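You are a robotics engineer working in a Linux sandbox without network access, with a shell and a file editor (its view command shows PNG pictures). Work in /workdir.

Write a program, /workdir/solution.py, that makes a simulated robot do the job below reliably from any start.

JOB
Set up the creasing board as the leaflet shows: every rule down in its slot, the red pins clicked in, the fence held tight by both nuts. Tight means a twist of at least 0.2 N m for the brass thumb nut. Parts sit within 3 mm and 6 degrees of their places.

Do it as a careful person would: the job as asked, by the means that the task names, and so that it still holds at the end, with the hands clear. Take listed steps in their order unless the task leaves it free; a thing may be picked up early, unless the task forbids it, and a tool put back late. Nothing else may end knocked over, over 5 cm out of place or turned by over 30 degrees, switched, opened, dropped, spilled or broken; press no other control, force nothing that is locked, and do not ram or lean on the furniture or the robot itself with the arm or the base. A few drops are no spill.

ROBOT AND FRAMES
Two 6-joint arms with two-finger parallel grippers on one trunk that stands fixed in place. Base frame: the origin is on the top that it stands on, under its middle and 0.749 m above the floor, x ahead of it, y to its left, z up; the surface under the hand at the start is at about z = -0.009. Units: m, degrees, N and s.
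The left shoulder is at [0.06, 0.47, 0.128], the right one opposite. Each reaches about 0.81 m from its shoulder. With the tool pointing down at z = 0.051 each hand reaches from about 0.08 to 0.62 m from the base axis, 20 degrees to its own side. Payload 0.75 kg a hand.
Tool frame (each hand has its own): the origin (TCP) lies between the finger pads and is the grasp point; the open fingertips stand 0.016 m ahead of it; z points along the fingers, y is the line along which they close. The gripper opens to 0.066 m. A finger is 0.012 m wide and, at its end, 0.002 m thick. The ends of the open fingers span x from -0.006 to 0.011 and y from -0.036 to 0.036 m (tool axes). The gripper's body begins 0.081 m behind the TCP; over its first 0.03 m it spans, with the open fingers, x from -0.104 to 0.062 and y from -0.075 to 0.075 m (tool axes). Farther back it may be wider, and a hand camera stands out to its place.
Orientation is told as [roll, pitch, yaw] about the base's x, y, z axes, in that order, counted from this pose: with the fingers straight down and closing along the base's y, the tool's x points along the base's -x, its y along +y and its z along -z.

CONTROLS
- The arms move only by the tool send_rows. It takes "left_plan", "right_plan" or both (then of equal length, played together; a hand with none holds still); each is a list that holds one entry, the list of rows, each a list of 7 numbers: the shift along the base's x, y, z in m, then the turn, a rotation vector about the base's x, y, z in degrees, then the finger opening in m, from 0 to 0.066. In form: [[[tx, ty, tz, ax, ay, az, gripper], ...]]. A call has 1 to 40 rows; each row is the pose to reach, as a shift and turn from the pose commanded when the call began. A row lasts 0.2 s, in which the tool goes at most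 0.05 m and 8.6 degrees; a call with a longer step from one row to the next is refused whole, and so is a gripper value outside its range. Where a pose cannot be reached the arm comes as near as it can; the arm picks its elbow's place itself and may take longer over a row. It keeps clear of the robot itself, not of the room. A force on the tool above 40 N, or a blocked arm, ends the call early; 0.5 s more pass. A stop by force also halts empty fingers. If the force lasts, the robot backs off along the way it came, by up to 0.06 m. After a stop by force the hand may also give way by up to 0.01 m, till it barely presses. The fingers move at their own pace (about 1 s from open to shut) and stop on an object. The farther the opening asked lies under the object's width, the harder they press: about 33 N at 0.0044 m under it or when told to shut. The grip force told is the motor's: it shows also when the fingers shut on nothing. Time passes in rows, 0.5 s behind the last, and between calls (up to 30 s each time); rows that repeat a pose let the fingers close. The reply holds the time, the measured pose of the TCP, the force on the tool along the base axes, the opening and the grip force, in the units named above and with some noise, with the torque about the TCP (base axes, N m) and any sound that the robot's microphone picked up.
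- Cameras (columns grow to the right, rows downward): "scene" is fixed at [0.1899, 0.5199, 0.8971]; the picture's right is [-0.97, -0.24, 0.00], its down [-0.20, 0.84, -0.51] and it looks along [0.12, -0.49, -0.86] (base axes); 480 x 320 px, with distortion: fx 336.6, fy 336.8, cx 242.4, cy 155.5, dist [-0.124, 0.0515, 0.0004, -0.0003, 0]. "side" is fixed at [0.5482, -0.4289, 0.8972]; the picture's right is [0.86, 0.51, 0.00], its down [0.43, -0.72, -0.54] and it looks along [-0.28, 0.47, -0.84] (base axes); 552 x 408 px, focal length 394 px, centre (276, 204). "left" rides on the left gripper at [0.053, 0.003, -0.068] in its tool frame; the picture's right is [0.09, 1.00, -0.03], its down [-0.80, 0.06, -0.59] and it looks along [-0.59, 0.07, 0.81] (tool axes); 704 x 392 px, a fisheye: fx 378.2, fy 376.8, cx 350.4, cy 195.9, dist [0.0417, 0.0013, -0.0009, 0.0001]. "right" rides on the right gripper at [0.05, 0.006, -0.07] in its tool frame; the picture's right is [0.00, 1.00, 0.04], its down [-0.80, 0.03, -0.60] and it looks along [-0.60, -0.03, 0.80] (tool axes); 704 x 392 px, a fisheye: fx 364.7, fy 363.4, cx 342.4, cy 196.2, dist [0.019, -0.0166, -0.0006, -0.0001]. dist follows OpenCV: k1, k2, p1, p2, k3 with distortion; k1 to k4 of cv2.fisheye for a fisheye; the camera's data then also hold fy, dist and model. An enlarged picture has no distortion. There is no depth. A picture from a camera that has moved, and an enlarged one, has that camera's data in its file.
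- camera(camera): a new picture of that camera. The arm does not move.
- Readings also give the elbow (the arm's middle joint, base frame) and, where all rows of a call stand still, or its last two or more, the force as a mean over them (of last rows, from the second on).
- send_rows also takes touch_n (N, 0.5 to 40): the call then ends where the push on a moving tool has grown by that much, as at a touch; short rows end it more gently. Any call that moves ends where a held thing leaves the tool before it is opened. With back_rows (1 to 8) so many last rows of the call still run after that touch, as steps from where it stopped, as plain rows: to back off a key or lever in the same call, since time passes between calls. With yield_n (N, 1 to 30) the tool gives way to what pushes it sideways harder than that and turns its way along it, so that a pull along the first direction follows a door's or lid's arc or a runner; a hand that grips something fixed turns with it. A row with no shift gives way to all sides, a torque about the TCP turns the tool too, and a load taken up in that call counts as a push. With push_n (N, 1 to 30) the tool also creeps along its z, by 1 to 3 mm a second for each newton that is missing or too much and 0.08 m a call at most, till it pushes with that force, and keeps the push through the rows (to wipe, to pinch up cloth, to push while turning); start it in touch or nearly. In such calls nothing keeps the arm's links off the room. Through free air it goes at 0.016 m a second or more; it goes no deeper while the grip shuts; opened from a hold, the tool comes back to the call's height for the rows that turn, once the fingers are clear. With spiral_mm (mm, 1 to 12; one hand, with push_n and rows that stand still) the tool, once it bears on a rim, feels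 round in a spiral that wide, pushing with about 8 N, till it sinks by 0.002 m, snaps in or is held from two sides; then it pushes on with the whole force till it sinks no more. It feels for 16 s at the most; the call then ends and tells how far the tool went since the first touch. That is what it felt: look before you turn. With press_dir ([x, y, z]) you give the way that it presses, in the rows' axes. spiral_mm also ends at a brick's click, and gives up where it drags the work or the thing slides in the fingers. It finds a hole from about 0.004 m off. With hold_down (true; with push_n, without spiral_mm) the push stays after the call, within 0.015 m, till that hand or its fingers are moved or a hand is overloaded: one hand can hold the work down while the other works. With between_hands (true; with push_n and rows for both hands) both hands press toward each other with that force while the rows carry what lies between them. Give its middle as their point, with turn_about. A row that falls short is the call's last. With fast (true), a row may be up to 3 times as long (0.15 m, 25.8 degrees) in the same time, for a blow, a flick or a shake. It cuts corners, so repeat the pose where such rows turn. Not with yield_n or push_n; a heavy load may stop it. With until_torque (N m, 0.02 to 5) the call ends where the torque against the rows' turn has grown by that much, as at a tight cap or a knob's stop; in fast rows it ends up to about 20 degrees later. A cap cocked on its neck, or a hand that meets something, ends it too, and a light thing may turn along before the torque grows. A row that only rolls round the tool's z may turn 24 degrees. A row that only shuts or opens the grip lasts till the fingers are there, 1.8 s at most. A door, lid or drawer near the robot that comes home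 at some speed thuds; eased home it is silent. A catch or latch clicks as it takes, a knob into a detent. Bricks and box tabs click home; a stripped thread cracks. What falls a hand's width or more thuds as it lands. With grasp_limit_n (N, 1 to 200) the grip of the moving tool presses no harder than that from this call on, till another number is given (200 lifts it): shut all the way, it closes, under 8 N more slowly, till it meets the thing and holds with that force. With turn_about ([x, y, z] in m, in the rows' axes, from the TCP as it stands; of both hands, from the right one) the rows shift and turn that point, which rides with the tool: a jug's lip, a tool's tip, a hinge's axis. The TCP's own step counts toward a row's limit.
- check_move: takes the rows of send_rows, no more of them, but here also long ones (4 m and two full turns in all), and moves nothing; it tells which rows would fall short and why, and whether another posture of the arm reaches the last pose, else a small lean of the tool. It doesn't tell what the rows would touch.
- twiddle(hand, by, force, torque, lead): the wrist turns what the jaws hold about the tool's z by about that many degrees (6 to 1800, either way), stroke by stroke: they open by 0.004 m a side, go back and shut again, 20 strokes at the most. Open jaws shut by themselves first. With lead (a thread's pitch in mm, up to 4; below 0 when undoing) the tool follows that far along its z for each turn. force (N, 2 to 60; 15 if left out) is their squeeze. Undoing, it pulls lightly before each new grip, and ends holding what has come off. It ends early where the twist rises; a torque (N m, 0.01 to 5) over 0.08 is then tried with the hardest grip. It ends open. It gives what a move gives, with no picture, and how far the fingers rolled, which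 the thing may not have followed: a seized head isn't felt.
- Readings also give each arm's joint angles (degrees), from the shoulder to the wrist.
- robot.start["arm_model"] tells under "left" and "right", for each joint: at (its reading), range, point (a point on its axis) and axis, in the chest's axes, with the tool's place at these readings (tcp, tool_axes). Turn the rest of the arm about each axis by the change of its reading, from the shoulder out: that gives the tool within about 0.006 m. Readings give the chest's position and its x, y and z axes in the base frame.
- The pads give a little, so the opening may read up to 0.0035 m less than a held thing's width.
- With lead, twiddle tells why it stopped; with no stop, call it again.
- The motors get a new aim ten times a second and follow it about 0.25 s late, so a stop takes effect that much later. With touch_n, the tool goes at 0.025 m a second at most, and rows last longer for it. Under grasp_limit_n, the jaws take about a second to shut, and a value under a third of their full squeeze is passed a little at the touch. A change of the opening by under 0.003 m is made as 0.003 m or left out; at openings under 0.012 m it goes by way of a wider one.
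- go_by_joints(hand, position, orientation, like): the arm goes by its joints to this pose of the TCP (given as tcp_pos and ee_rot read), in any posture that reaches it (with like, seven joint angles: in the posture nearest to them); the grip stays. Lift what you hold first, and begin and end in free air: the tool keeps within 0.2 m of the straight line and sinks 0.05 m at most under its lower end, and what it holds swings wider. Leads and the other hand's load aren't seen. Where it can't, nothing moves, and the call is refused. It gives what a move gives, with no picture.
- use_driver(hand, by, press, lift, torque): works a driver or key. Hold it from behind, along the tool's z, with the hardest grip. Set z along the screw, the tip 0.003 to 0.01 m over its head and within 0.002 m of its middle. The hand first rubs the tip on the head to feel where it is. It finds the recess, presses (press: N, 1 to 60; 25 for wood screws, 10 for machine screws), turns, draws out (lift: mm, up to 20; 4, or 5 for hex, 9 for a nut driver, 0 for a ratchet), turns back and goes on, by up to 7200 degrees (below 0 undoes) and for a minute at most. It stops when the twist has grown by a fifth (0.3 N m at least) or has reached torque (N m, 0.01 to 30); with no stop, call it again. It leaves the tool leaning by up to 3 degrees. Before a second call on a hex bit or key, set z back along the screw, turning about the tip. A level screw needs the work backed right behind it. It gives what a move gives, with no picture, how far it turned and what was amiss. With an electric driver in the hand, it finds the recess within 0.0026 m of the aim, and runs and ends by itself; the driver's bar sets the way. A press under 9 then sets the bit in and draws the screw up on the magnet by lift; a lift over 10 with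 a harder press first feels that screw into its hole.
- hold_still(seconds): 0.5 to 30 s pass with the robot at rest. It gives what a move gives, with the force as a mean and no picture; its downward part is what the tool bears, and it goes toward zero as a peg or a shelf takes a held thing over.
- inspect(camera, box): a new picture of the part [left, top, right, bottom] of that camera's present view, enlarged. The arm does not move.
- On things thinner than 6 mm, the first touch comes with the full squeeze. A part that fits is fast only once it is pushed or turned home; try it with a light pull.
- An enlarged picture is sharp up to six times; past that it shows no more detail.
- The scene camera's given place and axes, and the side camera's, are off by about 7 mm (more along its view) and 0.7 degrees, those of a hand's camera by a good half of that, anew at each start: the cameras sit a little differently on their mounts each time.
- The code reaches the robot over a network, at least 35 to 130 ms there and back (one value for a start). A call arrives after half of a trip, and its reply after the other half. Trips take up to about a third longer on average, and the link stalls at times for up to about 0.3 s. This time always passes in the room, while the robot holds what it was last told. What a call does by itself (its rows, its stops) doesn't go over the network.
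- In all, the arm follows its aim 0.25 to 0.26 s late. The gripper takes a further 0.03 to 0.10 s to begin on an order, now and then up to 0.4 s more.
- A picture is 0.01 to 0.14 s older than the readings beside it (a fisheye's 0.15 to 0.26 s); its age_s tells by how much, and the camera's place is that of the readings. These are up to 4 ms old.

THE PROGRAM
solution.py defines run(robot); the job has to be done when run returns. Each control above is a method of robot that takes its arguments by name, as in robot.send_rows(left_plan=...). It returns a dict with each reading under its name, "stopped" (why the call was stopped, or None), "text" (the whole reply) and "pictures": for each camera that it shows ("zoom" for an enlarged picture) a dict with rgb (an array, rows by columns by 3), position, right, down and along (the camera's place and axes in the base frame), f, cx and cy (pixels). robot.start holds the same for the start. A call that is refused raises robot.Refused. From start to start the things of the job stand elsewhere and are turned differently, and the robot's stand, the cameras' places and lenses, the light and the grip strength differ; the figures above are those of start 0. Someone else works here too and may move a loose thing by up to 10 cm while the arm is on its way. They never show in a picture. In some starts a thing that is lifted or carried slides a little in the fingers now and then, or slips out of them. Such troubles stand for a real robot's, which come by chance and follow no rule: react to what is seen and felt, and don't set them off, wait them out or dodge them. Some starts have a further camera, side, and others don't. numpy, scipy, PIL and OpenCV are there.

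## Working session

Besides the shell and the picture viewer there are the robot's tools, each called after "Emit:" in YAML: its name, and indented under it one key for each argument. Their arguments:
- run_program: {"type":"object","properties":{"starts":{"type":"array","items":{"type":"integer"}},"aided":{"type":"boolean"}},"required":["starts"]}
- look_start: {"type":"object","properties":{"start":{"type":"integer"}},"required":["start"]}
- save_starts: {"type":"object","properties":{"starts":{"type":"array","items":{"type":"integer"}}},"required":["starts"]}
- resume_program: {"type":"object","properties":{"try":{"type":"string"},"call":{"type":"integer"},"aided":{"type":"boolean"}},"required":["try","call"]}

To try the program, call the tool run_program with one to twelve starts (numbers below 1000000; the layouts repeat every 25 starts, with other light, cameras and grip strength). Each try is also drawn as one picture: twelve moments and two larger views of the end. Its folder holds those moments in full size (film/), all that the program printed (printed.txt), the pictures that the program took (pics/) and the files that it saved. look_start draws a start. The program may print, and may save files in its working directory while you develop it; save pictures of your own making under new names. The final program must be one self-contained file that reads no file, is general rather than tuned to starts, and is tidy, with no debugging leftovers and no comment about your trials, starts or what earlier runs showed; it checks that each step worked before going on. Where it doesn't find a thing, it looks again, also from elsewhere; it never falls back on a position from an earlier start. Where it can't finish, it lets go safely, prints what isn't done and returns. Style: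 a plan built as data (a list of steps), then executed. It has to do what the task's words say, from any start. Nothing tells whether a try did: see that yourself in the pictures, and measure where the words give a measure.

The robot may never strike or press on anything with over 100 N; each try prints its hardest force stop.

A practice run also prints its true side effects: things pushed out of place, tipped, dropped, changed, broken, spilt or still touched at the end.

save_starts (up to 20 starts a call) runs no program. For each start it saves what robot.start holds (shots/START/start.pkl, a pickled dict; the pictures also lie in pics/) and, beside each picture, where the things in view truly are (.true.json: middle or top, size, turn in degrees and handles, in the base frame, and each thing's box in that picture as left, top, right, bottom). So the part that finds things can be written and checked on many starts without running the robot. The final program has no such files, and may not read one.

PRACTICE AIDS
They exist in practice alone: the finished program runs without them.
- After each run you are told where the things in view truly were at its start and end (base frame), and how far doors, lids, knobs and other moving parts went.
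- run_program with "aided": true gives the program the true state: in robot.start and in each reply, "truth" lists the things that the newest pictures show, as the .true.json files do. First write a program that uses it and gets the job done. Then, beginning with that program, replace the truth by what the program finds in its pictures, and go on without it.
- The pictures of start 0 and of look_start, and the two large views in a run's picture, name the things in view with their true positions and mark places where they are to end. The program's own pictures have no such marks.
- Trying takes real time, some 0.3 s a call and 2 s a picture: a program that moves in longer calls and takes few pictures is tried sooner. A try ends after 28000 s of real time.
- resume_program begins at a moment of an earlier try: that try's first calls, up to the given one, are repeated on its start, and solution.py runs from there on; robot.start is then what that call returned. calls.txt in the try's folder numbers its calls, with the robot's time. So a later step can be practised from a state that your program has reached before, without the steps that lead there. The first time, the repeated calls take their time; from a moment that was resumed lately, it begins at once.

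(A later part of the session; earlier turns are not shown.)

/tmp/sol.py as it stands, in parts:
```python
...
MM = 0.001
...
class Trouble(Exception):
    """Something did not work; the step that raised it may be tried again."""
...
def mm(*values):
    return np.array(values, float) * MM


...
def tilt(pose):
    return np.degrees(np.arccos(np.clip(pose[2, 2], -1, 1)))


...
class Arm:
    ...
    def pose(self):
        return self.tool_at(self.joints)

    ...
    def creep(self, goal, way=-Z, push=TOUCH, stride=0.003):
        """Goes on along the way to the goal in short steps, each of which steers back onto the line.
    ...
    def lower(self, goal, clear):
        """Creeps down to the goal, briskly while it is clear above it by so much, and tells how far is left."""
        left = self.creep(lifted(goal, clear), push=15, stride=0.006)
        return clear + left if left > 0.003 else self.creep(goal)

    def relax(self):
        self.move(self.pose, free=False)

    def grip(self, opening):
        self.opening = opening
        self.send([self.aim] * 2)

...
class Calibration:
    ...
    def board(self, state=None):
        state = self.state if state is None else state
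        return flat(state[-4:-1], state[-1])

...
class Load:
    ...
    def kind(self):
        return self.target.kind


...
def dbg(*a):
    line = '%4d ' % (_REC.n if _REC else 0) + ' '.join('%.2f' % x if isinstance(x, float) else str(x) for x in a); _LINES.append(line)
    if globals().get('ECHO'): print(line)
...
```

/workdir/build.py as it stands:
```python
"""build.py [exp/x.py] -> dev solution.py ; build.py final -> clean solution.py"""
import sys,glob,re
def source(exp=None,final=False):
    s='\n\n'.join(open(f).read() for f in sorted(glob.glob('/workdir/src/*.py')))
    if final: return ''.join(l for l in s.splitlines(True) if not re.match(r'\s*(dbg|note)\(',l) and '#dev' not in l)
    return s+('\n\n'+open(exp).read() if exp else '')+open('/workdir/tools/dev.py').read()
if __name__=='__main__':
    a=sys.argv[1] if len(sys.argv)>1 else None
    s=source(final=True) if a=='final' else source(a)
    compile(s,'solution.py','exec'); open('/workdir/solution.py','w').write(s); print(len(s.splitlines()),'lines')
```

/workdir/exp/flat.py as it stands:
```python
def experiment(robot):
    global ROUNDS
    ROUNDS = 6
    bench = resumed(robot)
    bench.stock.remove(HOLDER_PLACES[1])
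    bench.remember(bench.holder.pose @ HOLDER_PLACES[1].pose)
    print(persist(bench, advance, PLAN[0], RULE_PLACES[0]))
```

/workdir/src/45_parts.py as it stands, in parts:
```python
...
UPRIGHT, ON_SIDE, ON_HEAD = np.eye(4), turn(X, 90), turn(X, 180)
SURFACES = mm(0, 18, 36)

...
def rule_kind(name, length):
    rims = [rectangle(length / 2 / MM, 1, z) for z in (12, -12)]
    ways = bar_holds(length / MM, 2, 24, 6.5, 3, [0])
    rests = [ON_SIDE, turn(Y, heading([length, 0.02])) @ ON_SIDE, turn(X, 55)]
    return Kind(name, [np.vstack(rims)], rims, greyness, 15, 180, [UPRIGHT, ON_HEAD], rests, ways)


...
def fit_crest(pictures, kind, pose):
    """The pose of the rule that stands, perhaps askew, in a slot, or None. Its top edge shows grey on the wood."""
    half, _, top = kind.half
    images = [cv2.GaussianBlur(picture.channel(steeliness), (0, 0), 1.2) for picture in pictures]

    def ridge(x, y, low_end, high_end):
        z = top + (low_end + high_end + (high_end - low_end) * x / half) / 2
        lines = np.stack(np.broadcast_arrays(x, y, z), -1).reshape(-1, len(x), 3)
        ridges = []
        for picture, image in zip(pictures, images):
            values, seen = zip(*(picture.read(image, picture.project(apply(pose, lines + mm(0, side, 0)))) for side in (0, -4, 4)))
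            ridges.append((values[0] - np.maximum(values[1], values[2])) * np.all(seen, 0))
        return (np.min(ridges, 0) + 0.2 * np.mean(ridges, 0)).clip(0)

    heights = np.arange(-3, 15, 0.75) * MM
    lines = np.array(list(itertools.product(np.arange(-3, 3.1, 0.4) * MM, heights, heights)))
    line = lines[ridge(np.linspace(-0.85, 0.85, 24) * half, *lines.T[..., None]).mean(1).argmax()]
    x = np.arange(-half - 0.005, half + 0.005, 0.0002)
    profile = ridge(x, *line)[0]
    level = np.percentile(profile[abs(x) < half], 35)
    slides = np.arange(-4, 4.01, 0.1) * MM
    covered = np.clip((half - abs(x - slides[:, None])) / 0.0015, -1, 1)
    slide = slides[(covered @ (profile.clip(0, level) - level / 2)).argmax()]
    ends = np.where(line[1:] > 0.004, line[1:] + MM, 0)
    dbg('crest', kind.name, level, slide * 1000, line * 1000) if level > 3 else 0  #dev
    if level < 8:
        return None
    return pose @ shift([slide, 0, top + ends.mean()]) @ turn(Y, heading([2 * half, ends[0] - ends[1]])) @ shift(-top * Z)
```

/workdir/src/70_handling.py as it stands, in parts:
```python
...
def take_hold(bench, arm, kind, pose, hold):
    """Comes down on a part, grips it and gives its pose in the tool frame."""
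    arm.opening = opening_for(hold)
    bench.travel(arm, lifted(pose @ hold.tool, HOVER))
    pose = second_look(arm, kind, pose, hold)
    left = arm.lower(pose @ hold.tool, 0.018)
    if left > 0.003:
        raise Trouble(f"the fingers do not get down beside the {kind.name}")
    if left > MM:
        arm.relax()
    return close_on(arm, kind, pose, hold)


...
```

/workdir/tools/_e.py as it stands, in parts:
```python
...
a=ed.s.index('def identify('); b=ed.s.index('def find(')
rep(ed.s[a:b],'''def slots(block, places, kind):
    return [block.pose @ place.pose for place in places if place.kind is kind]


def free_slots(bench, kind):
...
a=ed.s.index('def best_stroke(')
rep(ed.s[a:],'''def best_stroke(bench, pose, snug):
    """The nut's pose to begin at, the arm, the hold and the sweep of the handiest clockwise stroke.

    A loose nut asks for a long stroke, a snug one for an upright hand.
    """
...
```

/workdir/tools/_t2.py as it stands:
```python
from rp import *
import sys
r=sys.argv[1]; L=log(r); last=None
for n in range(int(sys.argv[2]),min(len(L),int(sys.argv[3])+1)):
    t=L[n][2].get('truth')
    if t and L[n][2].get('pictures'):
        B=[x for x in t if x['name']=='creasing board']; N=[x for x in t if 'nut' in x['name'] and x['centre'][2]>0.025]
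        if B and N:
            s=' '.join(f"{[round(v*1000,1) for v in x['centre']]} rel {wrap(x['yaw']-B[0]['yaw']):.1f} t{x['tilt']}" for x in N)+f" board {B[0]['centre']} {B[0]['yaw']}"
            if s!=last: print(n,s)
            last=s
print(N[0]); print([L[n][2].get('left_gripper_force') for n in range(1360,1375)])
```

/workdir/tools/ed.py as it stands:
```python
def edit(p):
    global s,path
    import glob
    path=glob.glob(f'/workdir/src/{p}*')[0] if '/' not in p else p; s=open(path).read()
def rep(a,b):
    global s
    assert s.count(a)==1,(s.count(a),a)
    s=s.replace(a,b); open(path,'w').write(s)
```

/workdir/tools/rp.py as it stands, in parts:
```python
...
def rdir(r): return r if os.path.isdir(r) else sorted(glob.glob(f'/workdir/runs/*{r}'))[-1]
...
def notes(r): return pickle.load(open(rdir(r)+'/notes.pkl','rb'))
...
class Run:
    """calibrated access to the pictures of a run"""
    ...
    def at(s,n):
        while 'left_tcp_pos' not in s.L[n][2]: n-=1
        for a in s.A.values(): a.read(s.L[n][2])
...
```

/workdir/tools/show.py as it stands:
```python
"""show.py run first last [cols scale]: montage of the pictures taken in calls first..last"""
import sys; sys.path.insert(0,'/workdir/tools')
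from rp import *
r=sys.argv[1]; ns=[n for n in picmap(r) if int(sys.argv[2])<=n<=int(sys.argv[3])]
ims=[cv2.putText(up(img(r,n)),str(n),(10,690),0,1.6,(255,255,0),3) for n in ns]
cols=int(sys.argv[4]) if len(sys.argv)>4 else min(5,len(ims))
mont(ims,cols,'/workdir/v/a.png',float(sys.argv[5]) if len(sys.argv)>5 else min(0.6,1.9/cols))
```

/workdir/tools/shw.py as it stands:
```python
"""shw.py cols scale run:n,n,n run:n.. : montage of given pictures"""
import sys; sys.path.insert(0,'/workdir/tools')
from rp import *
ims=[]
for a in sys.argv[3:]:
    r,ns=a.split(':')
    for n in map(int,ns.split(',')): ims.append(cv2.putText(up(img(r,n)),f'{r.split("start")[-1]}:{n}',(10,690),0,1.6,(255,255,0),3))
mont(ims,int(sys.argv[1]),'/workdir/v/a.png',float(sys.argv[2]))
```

Emit:
resume_program:
  try: "025_start0"
  call: 88
  aided: true

```text
start 0: the program ran to its end; ended at 256 s after 74 calls; force stops 0; side effects: none; picture: runs/026_start0/film.png
truly, at the start (base frame, m): creasing board middle [0.354, -0.014, 0.014], turned -94.0 degrees; long creasing rule middle [0.372, 0.283, 0.01], turned 87.0 degrees; long creasing rule middle [0.338, 0.285, 0.01], turned 87.0 degrees; medium creasing rule middle [0.306, 0.317, 0.01], turned 87.0 degrees; medium creasing rule middle [0.268, 0.259, 0.01], turned 87.0 degrees; short creasing rule middle [0.3, 0.227, 0.01], turned 87.0 degrees; short creasing rule middle [0.273, 0.349, 0.01], turned 87.0 degrees; short creasing rule middle [0.238, 0.331, 0.01], turned 87.0 degrees; short creasing rule middle [0.234, 0.251, 0.01], turned 87.0 degrees; blue fence bar middle [0.282, -0.182, 0.0], turned -12.0 degrees; red side pin middle [0.314, -0.332, -0.002], turned 112.0 degrees; brass thumb nut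 middle [0.245, -0.269, -0.002], turned 118.0 degrees; red side pin middle [0.443, -0.234, -0.002], turned 112.0 degrees; brass thumb nut middle [0.353, -0.331, -0.002], turned -168.0 degrees; slotted rule holder middle [0.303, 0.287, -0.001], turned -93.0 degrees; pin holder middle [0.373, -0.257, 0.0], turned -93.0 degrees
truly, at the end (base frame, m): creasing board middle [0.354, -0.014, 0.014], turned -94.0 degrees; long creasing rule middle [0.384, -0.016, 0.009], turned -94.0 degrees; long creasing rule middle [0.345, 0.287, 0.008], turned 85.0 degrees; medium creasing rule middle [0.304, 0.318, 0.01], turned 87.0 degrees; medium creasing rule middle [0.267, 0.26, 0.01], turned 87.0 degrees; short creasing rule middle [0.299, 0.228, 0.01], turned 87.0 degrees; short creasing rule middle [0.271, 0.35, 0.01], turned 87.0 degrees; short creasing rule middle [0.236, 0.332, 0.01], turned 87.0 degrees; short creasing rule middle [0.232, 0.252, 0.01], turned 87.0 degrees; blue fence bar middle [0.282, -0.182, 0.0], turned -12.0 degrees; red side pin middle [0.314, -0.332, -0.002], turned 112.0 degrees; brass thumb nut middle [0.245, -0.269, -0.002], turned 118.0 degrees; red side pin middle [0.443, -0.234, -0.002], turned 112.0 degrees; brass thumb nut middle [0.353, -0.331, -0.002], turned -168.0 degrees; creasing board leaflet middle [0.643, 0.037, 0.124], turned -96.0 degrees; pink layer cake middle [0.294, -0.468, 0.014], turned 87.0 degrees
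Setback: the fingers did not get the long rule
True
```

```bash
cd /workdir; cat runs/026_start0/dbg.txt | cut -c1-200; cd tools; python3 - <<'E'
from rp import *
for n in notes('026_start0')[:12]:
    if 'trail' in n: print(n['n'],n['goal'][:3,3]*1000); print(n['trail'])
E
python3 show.py 026_start0 0 45 4 0.5
```

```text
   3 track board 313 0.99 [-0.24  0.3   0.12  0.    0.01  0.01]
   7 stereo long rule [1.29 1.21 1.26] 0.56 [345.71 284.11   8.46] tilt 89.60
   7 height long rule inf
   7 leg 56.70 left 9 place
   9 hover 16 0.52 [ 0.32  0.95 -0.03  0.   -0.   -0.2 ]
  14    creep 6 [-0.22  0.04  1.73 -0.03 -0.15  0.29] owed 0.00 [-0.3  0.5  3.3]
  20    creep 7 [-0.53 -0.12 -1.82  0.01  0.28 -0.15] owed 1.99 [-1.   0.2 10.9]
  22 close 0.00 [ 1.31 -0.48  1.53  0.46  0.18  0.26]
  22 TROUBLE the fingers did not get the long rule
  30 track board 331 0.99 [ 0.17  0.11 -0.26 -0.    0.01 -0.02]
  34 crest long rule 24.067434 -0.50 [ 1.   -3.   -2.25]
  34 height long rule inf
  34 leg 18.36 left 2 place
  36 crest long rule 24.26434 2.90 [ 1.   14.25 -0.75]
  39    creep 4 [ 0.8   1.11  1.43 -0.13 -0.18  0.36] owed 0.00 [ 2.1 -1.5  2.9]
  45    creep 7 [ 0.13  0.27 -0.44  0.08 -0.15 -0.1 ] owed 0.80 [ 0.5 -0.9  3.3]
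  46 close 1.00 [ 0.13  0.5  -0.55  0.05  0.18  0.1 ]
  46    creep 1 [0. 0. 0. 0. 0. 0.] owed 0.00 [ 1.2 -2.1  3.5]
  50 track board 114 0.98 [ 0.22  0.   -0.16 -0.03 -0.   -0.02]
  54    creep 5 [ 0.21  0.46 -0.27  0.07  0.09  0.1 ] owed 0.76 [ 0.5 -1.5  3.2]
  64    creep 11 [ 0.16  0.11 -3.97  0.05  0.02  0.17] owed 4.89 [-6.   8.5  9.3]
  64 INSERT long rule 0 -0.03
  70 track board 285 0.85 [-0.3  -0.11  0.23 -0.   -0.01  0.04]
  74 crest long rule 20.80727 0.70 [-0.6  -0.75 -0.75]
  74 height long rule -0.00
  74 cpu 3.07
14 [343.81 258.15  41.91]
[[ -2.1    4.68 -19.13   0.35   0.6   -0.    -0.3   -0.6    3.1    0.  ]
 [ -0.66   3.82 -13.23   0.31   0.62   0.03  -0.7    0.9    1.8    0.09]
 [  0.3    2.73  -6.75   0.03   0.18  -0.02   0.2   -0.8    3.8    0.  ]
 [  0.22   1.68  -1.04  -0.     0.2   -0.08   0.9   -0.6    4.     0.29]
 [ -0.63   0.73  -0.97   0.22   0.12   0.51   0.8   -0.7    3.6    1.14]
 [ -0.22   0.04   1.73  -0.03  -0.15   0.29  -0.3    0.5    3.3    0.  ]]
20 [343.81 258.15  23.91]
[[ -0.22   0.04 -16.27  -0.03  -0.15   0.29  -0.3    0.5    3.3    0.  ]
 [ -0.44   0.44 -14.58  -0.05  -0.25   0.18   0.7   -1.2    4.6    1.31]
 [  0.5   -0.12 -10.78   0.03  -0.15   0.04   0.2   -1.4    3.5    0.  ]
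 [  0.77  -0.34  -8.78   0.01  -0.14   0.02   0.5   -0.2    3.8    1.  ]
 [  0.1    0.07  -4.97   0.1    0.05  -0.32   1.    -2.6    3.3    0.  ]
 [ -0.32   0.21  -2.24  -0.01   0.16  -0.45   1.4   -2.1    4.1    0.27]
 [ -0.53  -0.12  -1.82   0.01   0.28  -0.15  -1.     0.2   10.9    1.99]]
39 [368.4  276.33  44.81]
[[  1.35   0.3  -13.28  -0.53  -0.91  -0.27   1.4   -0.9    3.2    0.  ]
 [  0.5    0.4   -7.21  -0.4   -0.2   -0.05   0.5   -0.5    3.9    0.  ]
 [  0.66   0.64  -2.03  -0.32  -0.1   -0.19   0.2    0.     3.     0.82]
 [  0.8    1.11   1.43  -0.13  -0.18   0.36   2.1   -1.5    2.9    0.  ]]
45 [368.4  276.33  26.81]
[[  0.8    1.11 -16.57  -0.13  -0.18   0.36   2.1   -1.5    2.9    0.  ]
 [  0.84   0.97 -14.29   0.17   0.09   0.07   0.1   -0.8    4.     0.71]
 [  0.61   1.13 -10.8    0.15   0.1   -0.07   0.4   -0.5    4.2    0.  ]
 [  0.39   0.31  -8.49   0.14   0.11  -0.09   0.3   -1.3    4.5    0.7 ]
 [  0.59  -0.28  -4.22  -0.11  -0.24  -0.07  -3.     1.1    1.5    0.  ]
 [  0.27  -0.21  -1.82  -0.12  -0.23  -0.09   0.9   -0.1    3.5    0.6 ]
 [  0.13   0.27  -0.44   0.08  -0.15  -0.1    0.5   -0.9    3.3    0.8 ]]
46 [367.9  276.31  26.24]
[[ 0.   0.   0.   0.   0.   0.   1.2 -2.1  3.5  0. ]]
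```

View /workdir/v/a.png

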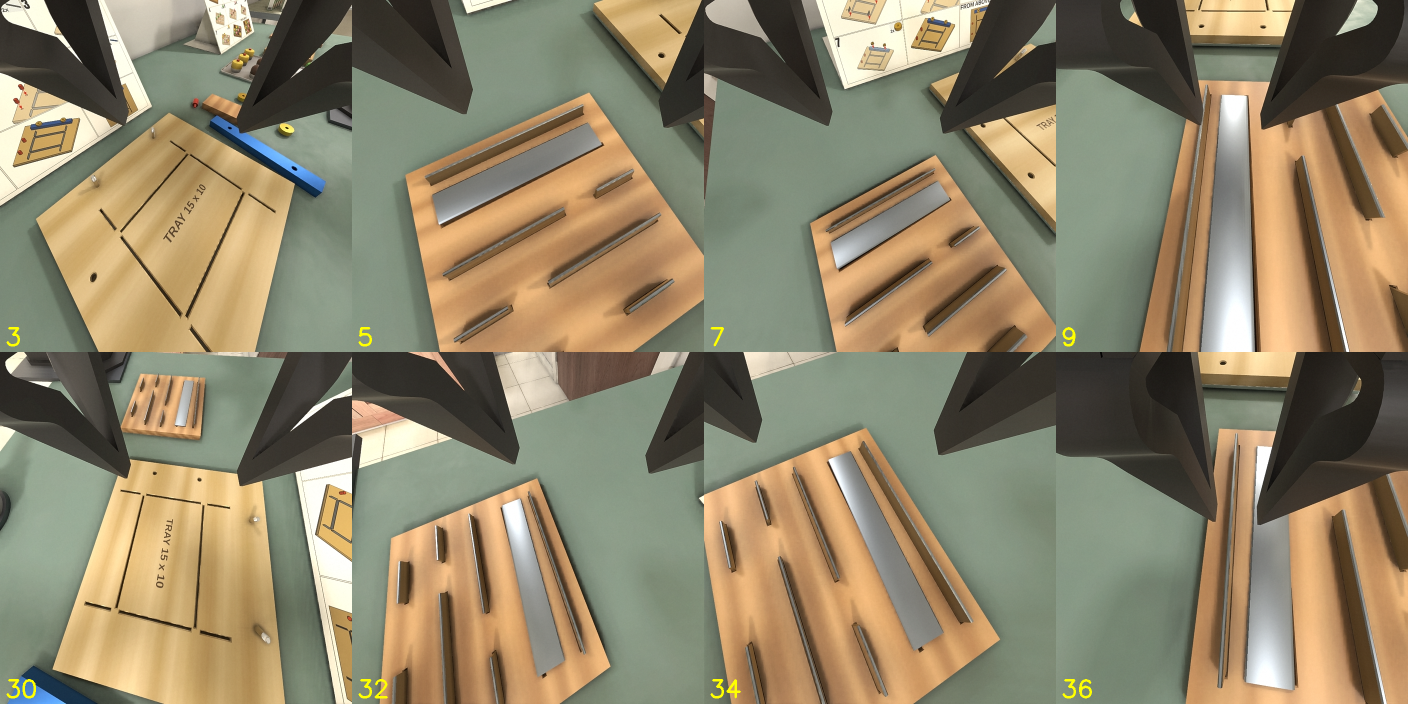

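```bash
cd /workdir/tools; python3 - <<'E'
from rp import *
import re
for r in ('025_start19','025_start21'):
    R=Run(r)
    for l in open(rdir(r)+'/dbg.txt'):
        if 'CLICK' in l:
            n=int(l.split()[0])
            for m in range(n-3,n+2):
                R.at(m); a=R.A['left' if 'left_plan' in R.L[m][1] else 'right']
                print(r,m,'tcp over pin top',round((a.pose[2,3]-R.table-0.038)*1000,1),a.force,round(180-tilt(a.pose),1),R.L[m][2].get('heard'))
E
python3 aims.py 026_start0 17 24;  python3 - <<'E'
from rp import *
R=Run('026_start0'); print(R.table)
for m in range(17,25):
    R.at(m); a=R.A['left']; print(m,a.pose[:3,3]*1000,a.force,a.torque,a.width)
print([ (n['n'],n['holder'][:3,3]*1000) for n in notes('025_start0')[:30] if 'holder' in n])
E
```

```text
025_start19 897 tcp over pin top 15.3 [-4.5  6.8 21.6] 0.2 None
025_start19 898 tcp over pin top 15.3 [-6.3  8.  24.4] 0.2 None
025_start19 899 tcp over pin top 15.3 [-4.5  7.6 25.4] 0.2 None
025_start19 900 tcp over pin top 15.3 [-4.4  8.3 29.9] 0.2 None
025_start19 901 tcp over pin top 15.6 [-7.8  8.6 -0.3] 0.1 None
025_start19 1005 tcp over pin top 16.8 [ 1.  2. 13.] 0.6 None
025_start19 1006 tcp over pin top 15.6 [-2.   3.5 13.1] 0.4 snap
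025_start19 1007 tcp over pin top 15.6 [ 1.3  1.1 15.6] 0.4 None
025_start19 1008 tcp over pin top 15.4 [ 0.1  1.7 17.6] 0.4 None
025_start19 1009 tcp over pin top 15.7 [-1.1  1.8  7.5] 0.3 None
025_start21 607 tcp over pin top 17.0 [-5.9  5.2 17. ] 0.0 None
025_start21 608 tcp over pin top 15.0 [ 0.   1.8 19.7] 0.1 snap
025_start21 609 tcp over pin top 15.0 [ 0.9  1.1 24. ] 0.1 None
025_start21 610 tcp over pin top 14.9 [ 0.9 -0.4 26.4] 0.3 None
025_start21 611 tcp over pin top 15.0 [-4.1  2.8  6.4] 0.2 None
025_start21 701 tcp over pin top 18.9 [-1.7  1.2 18.8] 0.5 None
025_start21 702 tcp over pin top 15.4 [ 0.5 -1.  14.5] 0.4 snap
025_start21 703 tcp over pin top 15.0 [ 1.6 -2.  20.7] 0.4 None
025_start21 704 tcp over pin top 14.9 [ 0.2 -0.5 23.9] 0.5 None
025_start21 705 tcp over pin top 15.2 [-2.9  1.6  2.6] 0.5 None
17 l 1 aim [40.17 71.07 65.14 34.34] lag [ -7.58  29.57 -45.05  -5.46  12.16 -24.52] r,z 356.1 32.7 cmd 531.6 10.2 [ 0.5 -0.2  3.8] 34.0
18 l 1 aim [40.45 71.16 64.72 34.36] lag [ -7.57  29.4  -45.19  -5.5   12.63 -24.11] r,z 356.9 28.9 cmd 532.0 7.2 [ 1.  -2.6  3.3] 34.0
19 l 1 aim [40.74 71.25 64.41 34.57] lag [ -7.51  29.31 -45.21  -5.72  12.82 -23.59] r,z 357.3 26.2 cmd 532.0 4.2 [ 1.4 -2.1  4.1] 33.9
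20 l 1 aim [40.93 71.35 64.19 34.88] lag [ -7.51  29.51 -45.23  -5.89  12.81 -23.57] r,z 357.3 25.8 cmd 531.8 1.9 [-1.   0.2 10.9] 33.5
21 l 2 aim [40.88 71.08 64.18 34.54] lag [ -7.71  29.45 -45.48  -5.78  12.79 -23.89] r,z 357.4 25.8 cmd 533.4 3.8 [-2.4  1.5  7. ] 33.6
22 l 2 aim [40.88 71.08 64.18 34.54] lag [ -7.55  29.45 -45.54  -5.71  13.12 -23.67] r,z 358.1 25.5 cmd 533.4 3.8 [ 0.5 -0.6  4.8] 0.0
23 l 2 aim [40.9  71.04 64.18 34.36] lag [ -7.67  29.47 -45.59  -5.7   13.13 -23.85] r,z 358.1 25.5 cmd 533.6 3.8 [ 1.1 -0.8  3.6] 0.0
24 l 2 aim [40.9  71.04 64.18 34.36] lag [ -7.65  29.38 -45.57  -5.75  13.06 -23.81] r,z 357.8 25.0 cmd 533.6 3.8 [-0.6  0.8  2.9] 12.7
-0.0085637170106125
17 [343.04 258.5   32.68] [ 0.5 -0.2  3.8] [0.06 0.2  0.06] 0.034
18 [343.71 258.08  28.87] [ 1.  -2.6  3.3] [0.11 0.2  0.09] 0.034
19 [344.13 257.95  26.15] [ 1.4 -2.1  4.1] [0.11 0.21 0.11] 0.0339
20 [344.35 258.27  25.73] [-1.   0.2 10.9] [ 0.31 -0.05  0.06] 0.0335
21 [344.35 258.17  25.73] [-2.4  1.5  7. ] [ 0.   -0.34  0.  ] 0.0336
22 [344.18 256.82  25.44] [ 0.5 -0.6  4.8] [0.08 0.2  0.08] 0.0
23 [344.18 256.82  25.44] [ 1.1 -0.8  3.6] [0.13 0.23 0.08] 0.0
24 [343.97 257.01  24.94] [-0.6  0.8  2.9] [-0.18 -0.1   0.01] 0.0127
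[(64, array([300.57, 284.44,   7.32])), (66, array([300.79, 284.56,   7.33])), (97, array([300.07, 285.12,   7.41])), (232, array([299.98, 285.26,   7.47])), (273, array([299.74, 285.27,   7.36])), (322, array([299.87, 285.14,   7.38]))]
```

```bash
cd /workdir/tools && python3 - <<'E'
from ed import *
edit('45')
rep('SURFACES = mm(0, 18, 36)','SURFACES = mm(0, 16, 18, 36)')
rep('2, 24, 6.5, 3, [0])','2, 24, 6.5, 2, [0])')
edit('70')
rep('''    left = arm.lower(pose @ hold.tool, 0.018)
    if left > 0.003:
        raise Trouble(f"the fingers do not get down beside the {kind.name}")
    if left > MM:
        arm.relax()
''','''    if arm.lower(pose @ hold.tool, 0.018) > MM:
        arm.relax()
        arm.grip(hold.width + 0.004)
        if arm.creep(pose @ hold.tool) > 0.0045:
            raise Trouble(f"the fingers do not get down beside the {kind.name}")
''')
rep('''    """Comes down on a part, grips it and gives its pose in the tool frame."""''','''    """Comes down on a part, with narrower fingers if they are held up, and gives its pose in their grip."""''')
E
cd .. && python3 tools/resume.py exp/flat.py 025_start0 88
```

```text
ok 1984
```

Emit:
resume_program:
  try: "025_start0"
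  call: 88
  aided: true

```text
start 0: the program ran to its end; ended at 261 s after 84 calls; force stops 0; side effects: none; picture: runs/027_start0/film.png
truly, at the start (base frame, m): creasing board middle [0.354, -0.014, 0.014], turned -94.0 degrees; long creasing rule middle [0.372, 0.283, 0.01], turned 87.0 degrees; long creasing rule middle [0.338, 0.285, 0.01], turned 87.0 degrees; medium creasing rule middle [0.306, 0.317, 0.01], turned 87.0 degrees; medium creasing rule middle [0.268, 0.259, 0.01], turned 87.0 degrees; short creasing rule middle [0.3, 0.227, 0.01], turned 87.0 degrees; short creasing rule middle [0.273, 0.349, 0.01], turned 87.0 degrees; short creasing rule middle [0.238, 0.331, 0.01], turned 87.0 degrees; short creasing rule middle [0.234, 0.251, 0.01], turned 87.0 degrees; blue fence bar middle [0.282, -0.182, 0.0], turned -12.0 degrees; red side pin middle [0.314, -0.332, -0.002], turned 112.0 degrees; brass thumb nut middle [0.245, -0.269, -0.002], turned 118.0 degrees; red side pin middle [0.443, -0.234, -0.002], turned 112.0 degrees; brass thumb nut middle [0.353, -0.331, -0.002], turned -168.0 degrees; slotted rule holder middle [0.303, 0.287, -0.001], turned -93.0 degrees; pin holder middle [0.373, -0.257, 0.0], turned -93.0 degrees
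truly, at the end (base frame, m): creasing board middle [0.354, -0.014, 0.014], turned -94.0 degrees; long creasing rule middle [0.372, 0.283, 0.01], turned 87.0 degrees; long creasing rule middle [0.384, -0.016, 0.009], turned -94.0 degrees; medium creasing rule middle [0.305, 0.317, 0.01], turned 87.0 degrees; medium creasing rule middle [0.268, 0.259, 0.01], turned 87.0 degrees; short creasing rule middle [0.3, 0.227, 0.01], turned 87.0 degrees; short creasing rule middle [0.273, 0.349, 0.01], turned 87.0 degrees; short creasing rule middle [0.238, 0.331, 0.01], turned 87.0 degrees; short creasing rule middle [0.233, 0.251, 0.01], turned 87.0 degrees; blue fence bar middle [0.282, -0.182, 0.0], turned -12.0 degrees; red side pin middle [0.314, -0.332, -0.002], turned 112.0 degrees; brass thumb nut middle [0.245, -0.269, -0.002], turned 118.0 degrees; red side pin middle [0.443, -0.234, -0.002], turned 112.0 degrees; brass thumb nut middle [0.353, -0.331, -0.002], turned -168.0 degrees; creasing board leaflet middle [0.643, 0.037, 0.124], turned -96.0 degrees; pink layer cake middle [0.294, -0.468, 0.014], turned 87.0 degrees
True
```

```bash
cd /workdir; cat runs/027_start0/dbg.txt | cut -c1-160 | head -70; cd tools; python3 show.py 027_start0 9 70 4 0.45
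```

```text
   3 track board 313 0.99 [-0.18  0.3   0.08  0.   -0.    0.01]
   7 stereo long rule [1.49 1.25 1.22] 0.55 [345.73 284.08   8.41] tilt 89.82
   7 height long rule inf
   7 leg 66.78 left 12 place
   9 hover 27 0.71 [ 0.48 -0.45 -0.14  0.01 -0.    0.42]
  13    creep 5 [ 0.22 -0.03 -0.13  0.1   0.   -0.29] owed 0.62 [ 0.7 -0.8  4.2]
  18    creep 6 [-0.13  0.85 -5.72  0.03  0.06  0.09] owed 2.65 [-1.9  0.6 11.1]
  22    creep 3 [ 0.83  0.3  -1.73 -0.01 -0.02  0.05] owed 2.21 [-2.8  1.1  8. ]
  23 close 22.70 [ 0.52  0.71  1.71  0.08 -0.11 -0.05]
  26 load 22.70 32 0.89 [-0.61  3.06 -0.03  0.03 -0.39 -3.33]
  28 offered 27 0.47 [-0.77  0.71  0.07  0.56  0.47 -0.74]
  39    creep 11 [ 0.33 -1.41  0.27 -0.23  0.18 -0.17] owed 0.00 [-5.6 -8.4 -1. ]
  40 close 1.00 [ 0.03 -0.12 -0.69 -0.29 -0.01  0.24]
  47 track board 85 1.00 [ 0.19  0.08  0.04  0.    0.01 -0.05]
  51    creep 5 [ 0.58 -0.64 -0.66 -0.13 -0.02 -0.29] owed 1.80 [2.1 3.  4. ]
  61    creep 11 [-0.32  0.19 -3.16 -0.12 -0.01 -0.  ] owed 4.54 [ 3.8  5.  13.5]
  61 INSERT long rule 0 -0.84
  67 track board 285 0.86 [-0.2   0.55 -0.06  0.   -0.02  0.06]
  71 crest long rule 6.838176 0.30 [ 0.2  -1.5  -0.75]
  76 track rule holder 98 1.00 [ 0.49  0.65  0.04 -0.01  0.    0.04]
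  84 crest long rule 10.552288 0.30 [-0.2   0.   -0.75]
  84 height long rule 0.00
  84 cpu 3.48
```

```bash
cd /workdir/tools; python3 shw.py 4 0.5 027_start0:26,28,46,47,69,71,82,84
```

```text
(no output)
```

View /workdir/v/a.png

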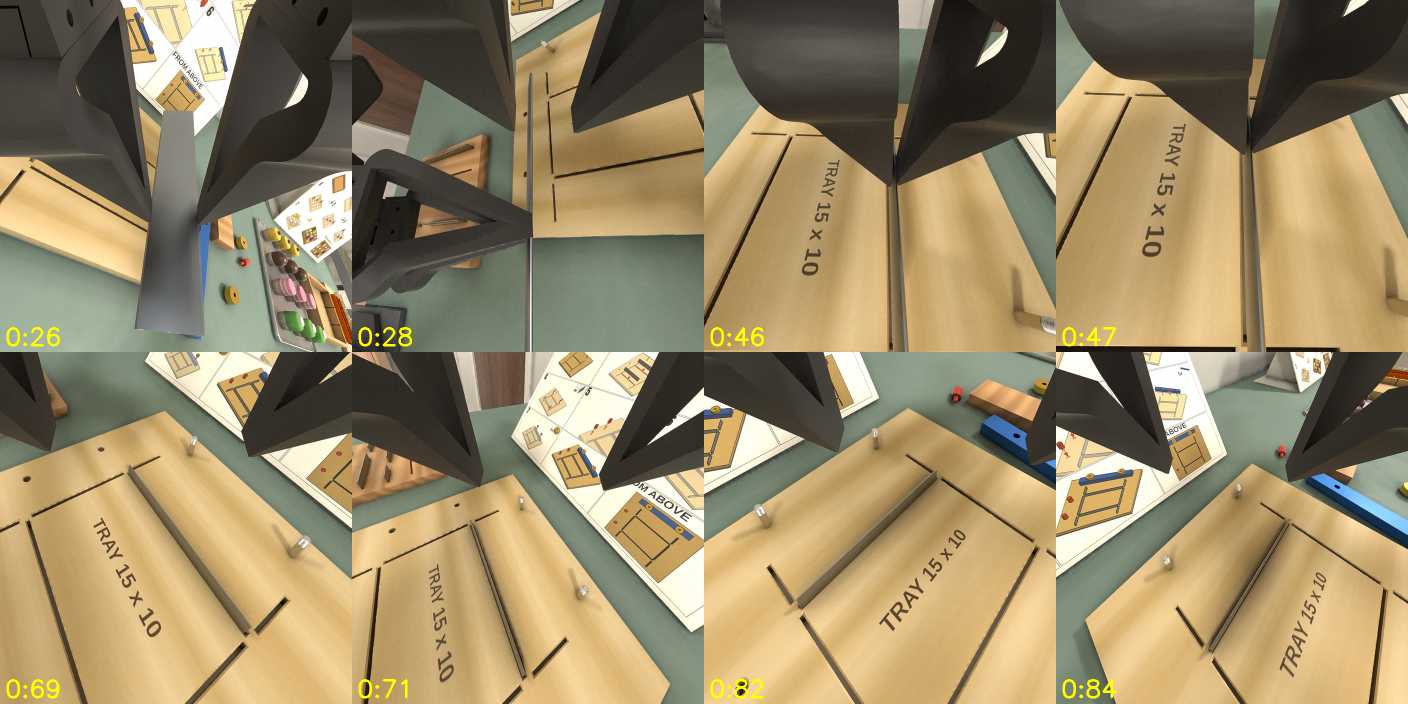

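```bash
cd /workdir/runs; grep -H crest 025*/dbg.txt | awk '$6<17 {print $1,$2,$4,$6}' | sort -k4 -n | uniq | head -40; grep -h crest 025*/dbg.txt | wc -l
```

```text
025_start19/dbg.txt: 383 short 3.0496087
025_start21/dbg.txt: 266 short 3.1185172
025_start19/dbg.txt: 74 short 3.1398873
025_start21/dbg.txt: 176 short 3.139934
025_start21/dbg.txt: 130 short 3.1426897
025_start21/dbg.txt: 222 short 3.1482
025_start19/dbg.txt: 133 short 3.203583
025_start21/dbg.txt: 70 short 3.2078404
025_start19/dbg.txt: 484 short 3.2173083
025_start19/dbg.txt: 383 short 3.2430255
025_start19/dbg.txt: 240 short 3.2492876
025_start19/dbg.txt: 179 short 3.2880008
025_start15/dbg.txt: 70 short 3.4004512
025_start15/dbg.txt: 70 short 3.6108866
272
```

```bash
cd /workdir/tools && python3 - <<'E'
from ed import *
edit('45')
rep('if level < 8:','if level < 6.5:')
E
cd ..
python3 build.py
```

```text
1957 lines
```

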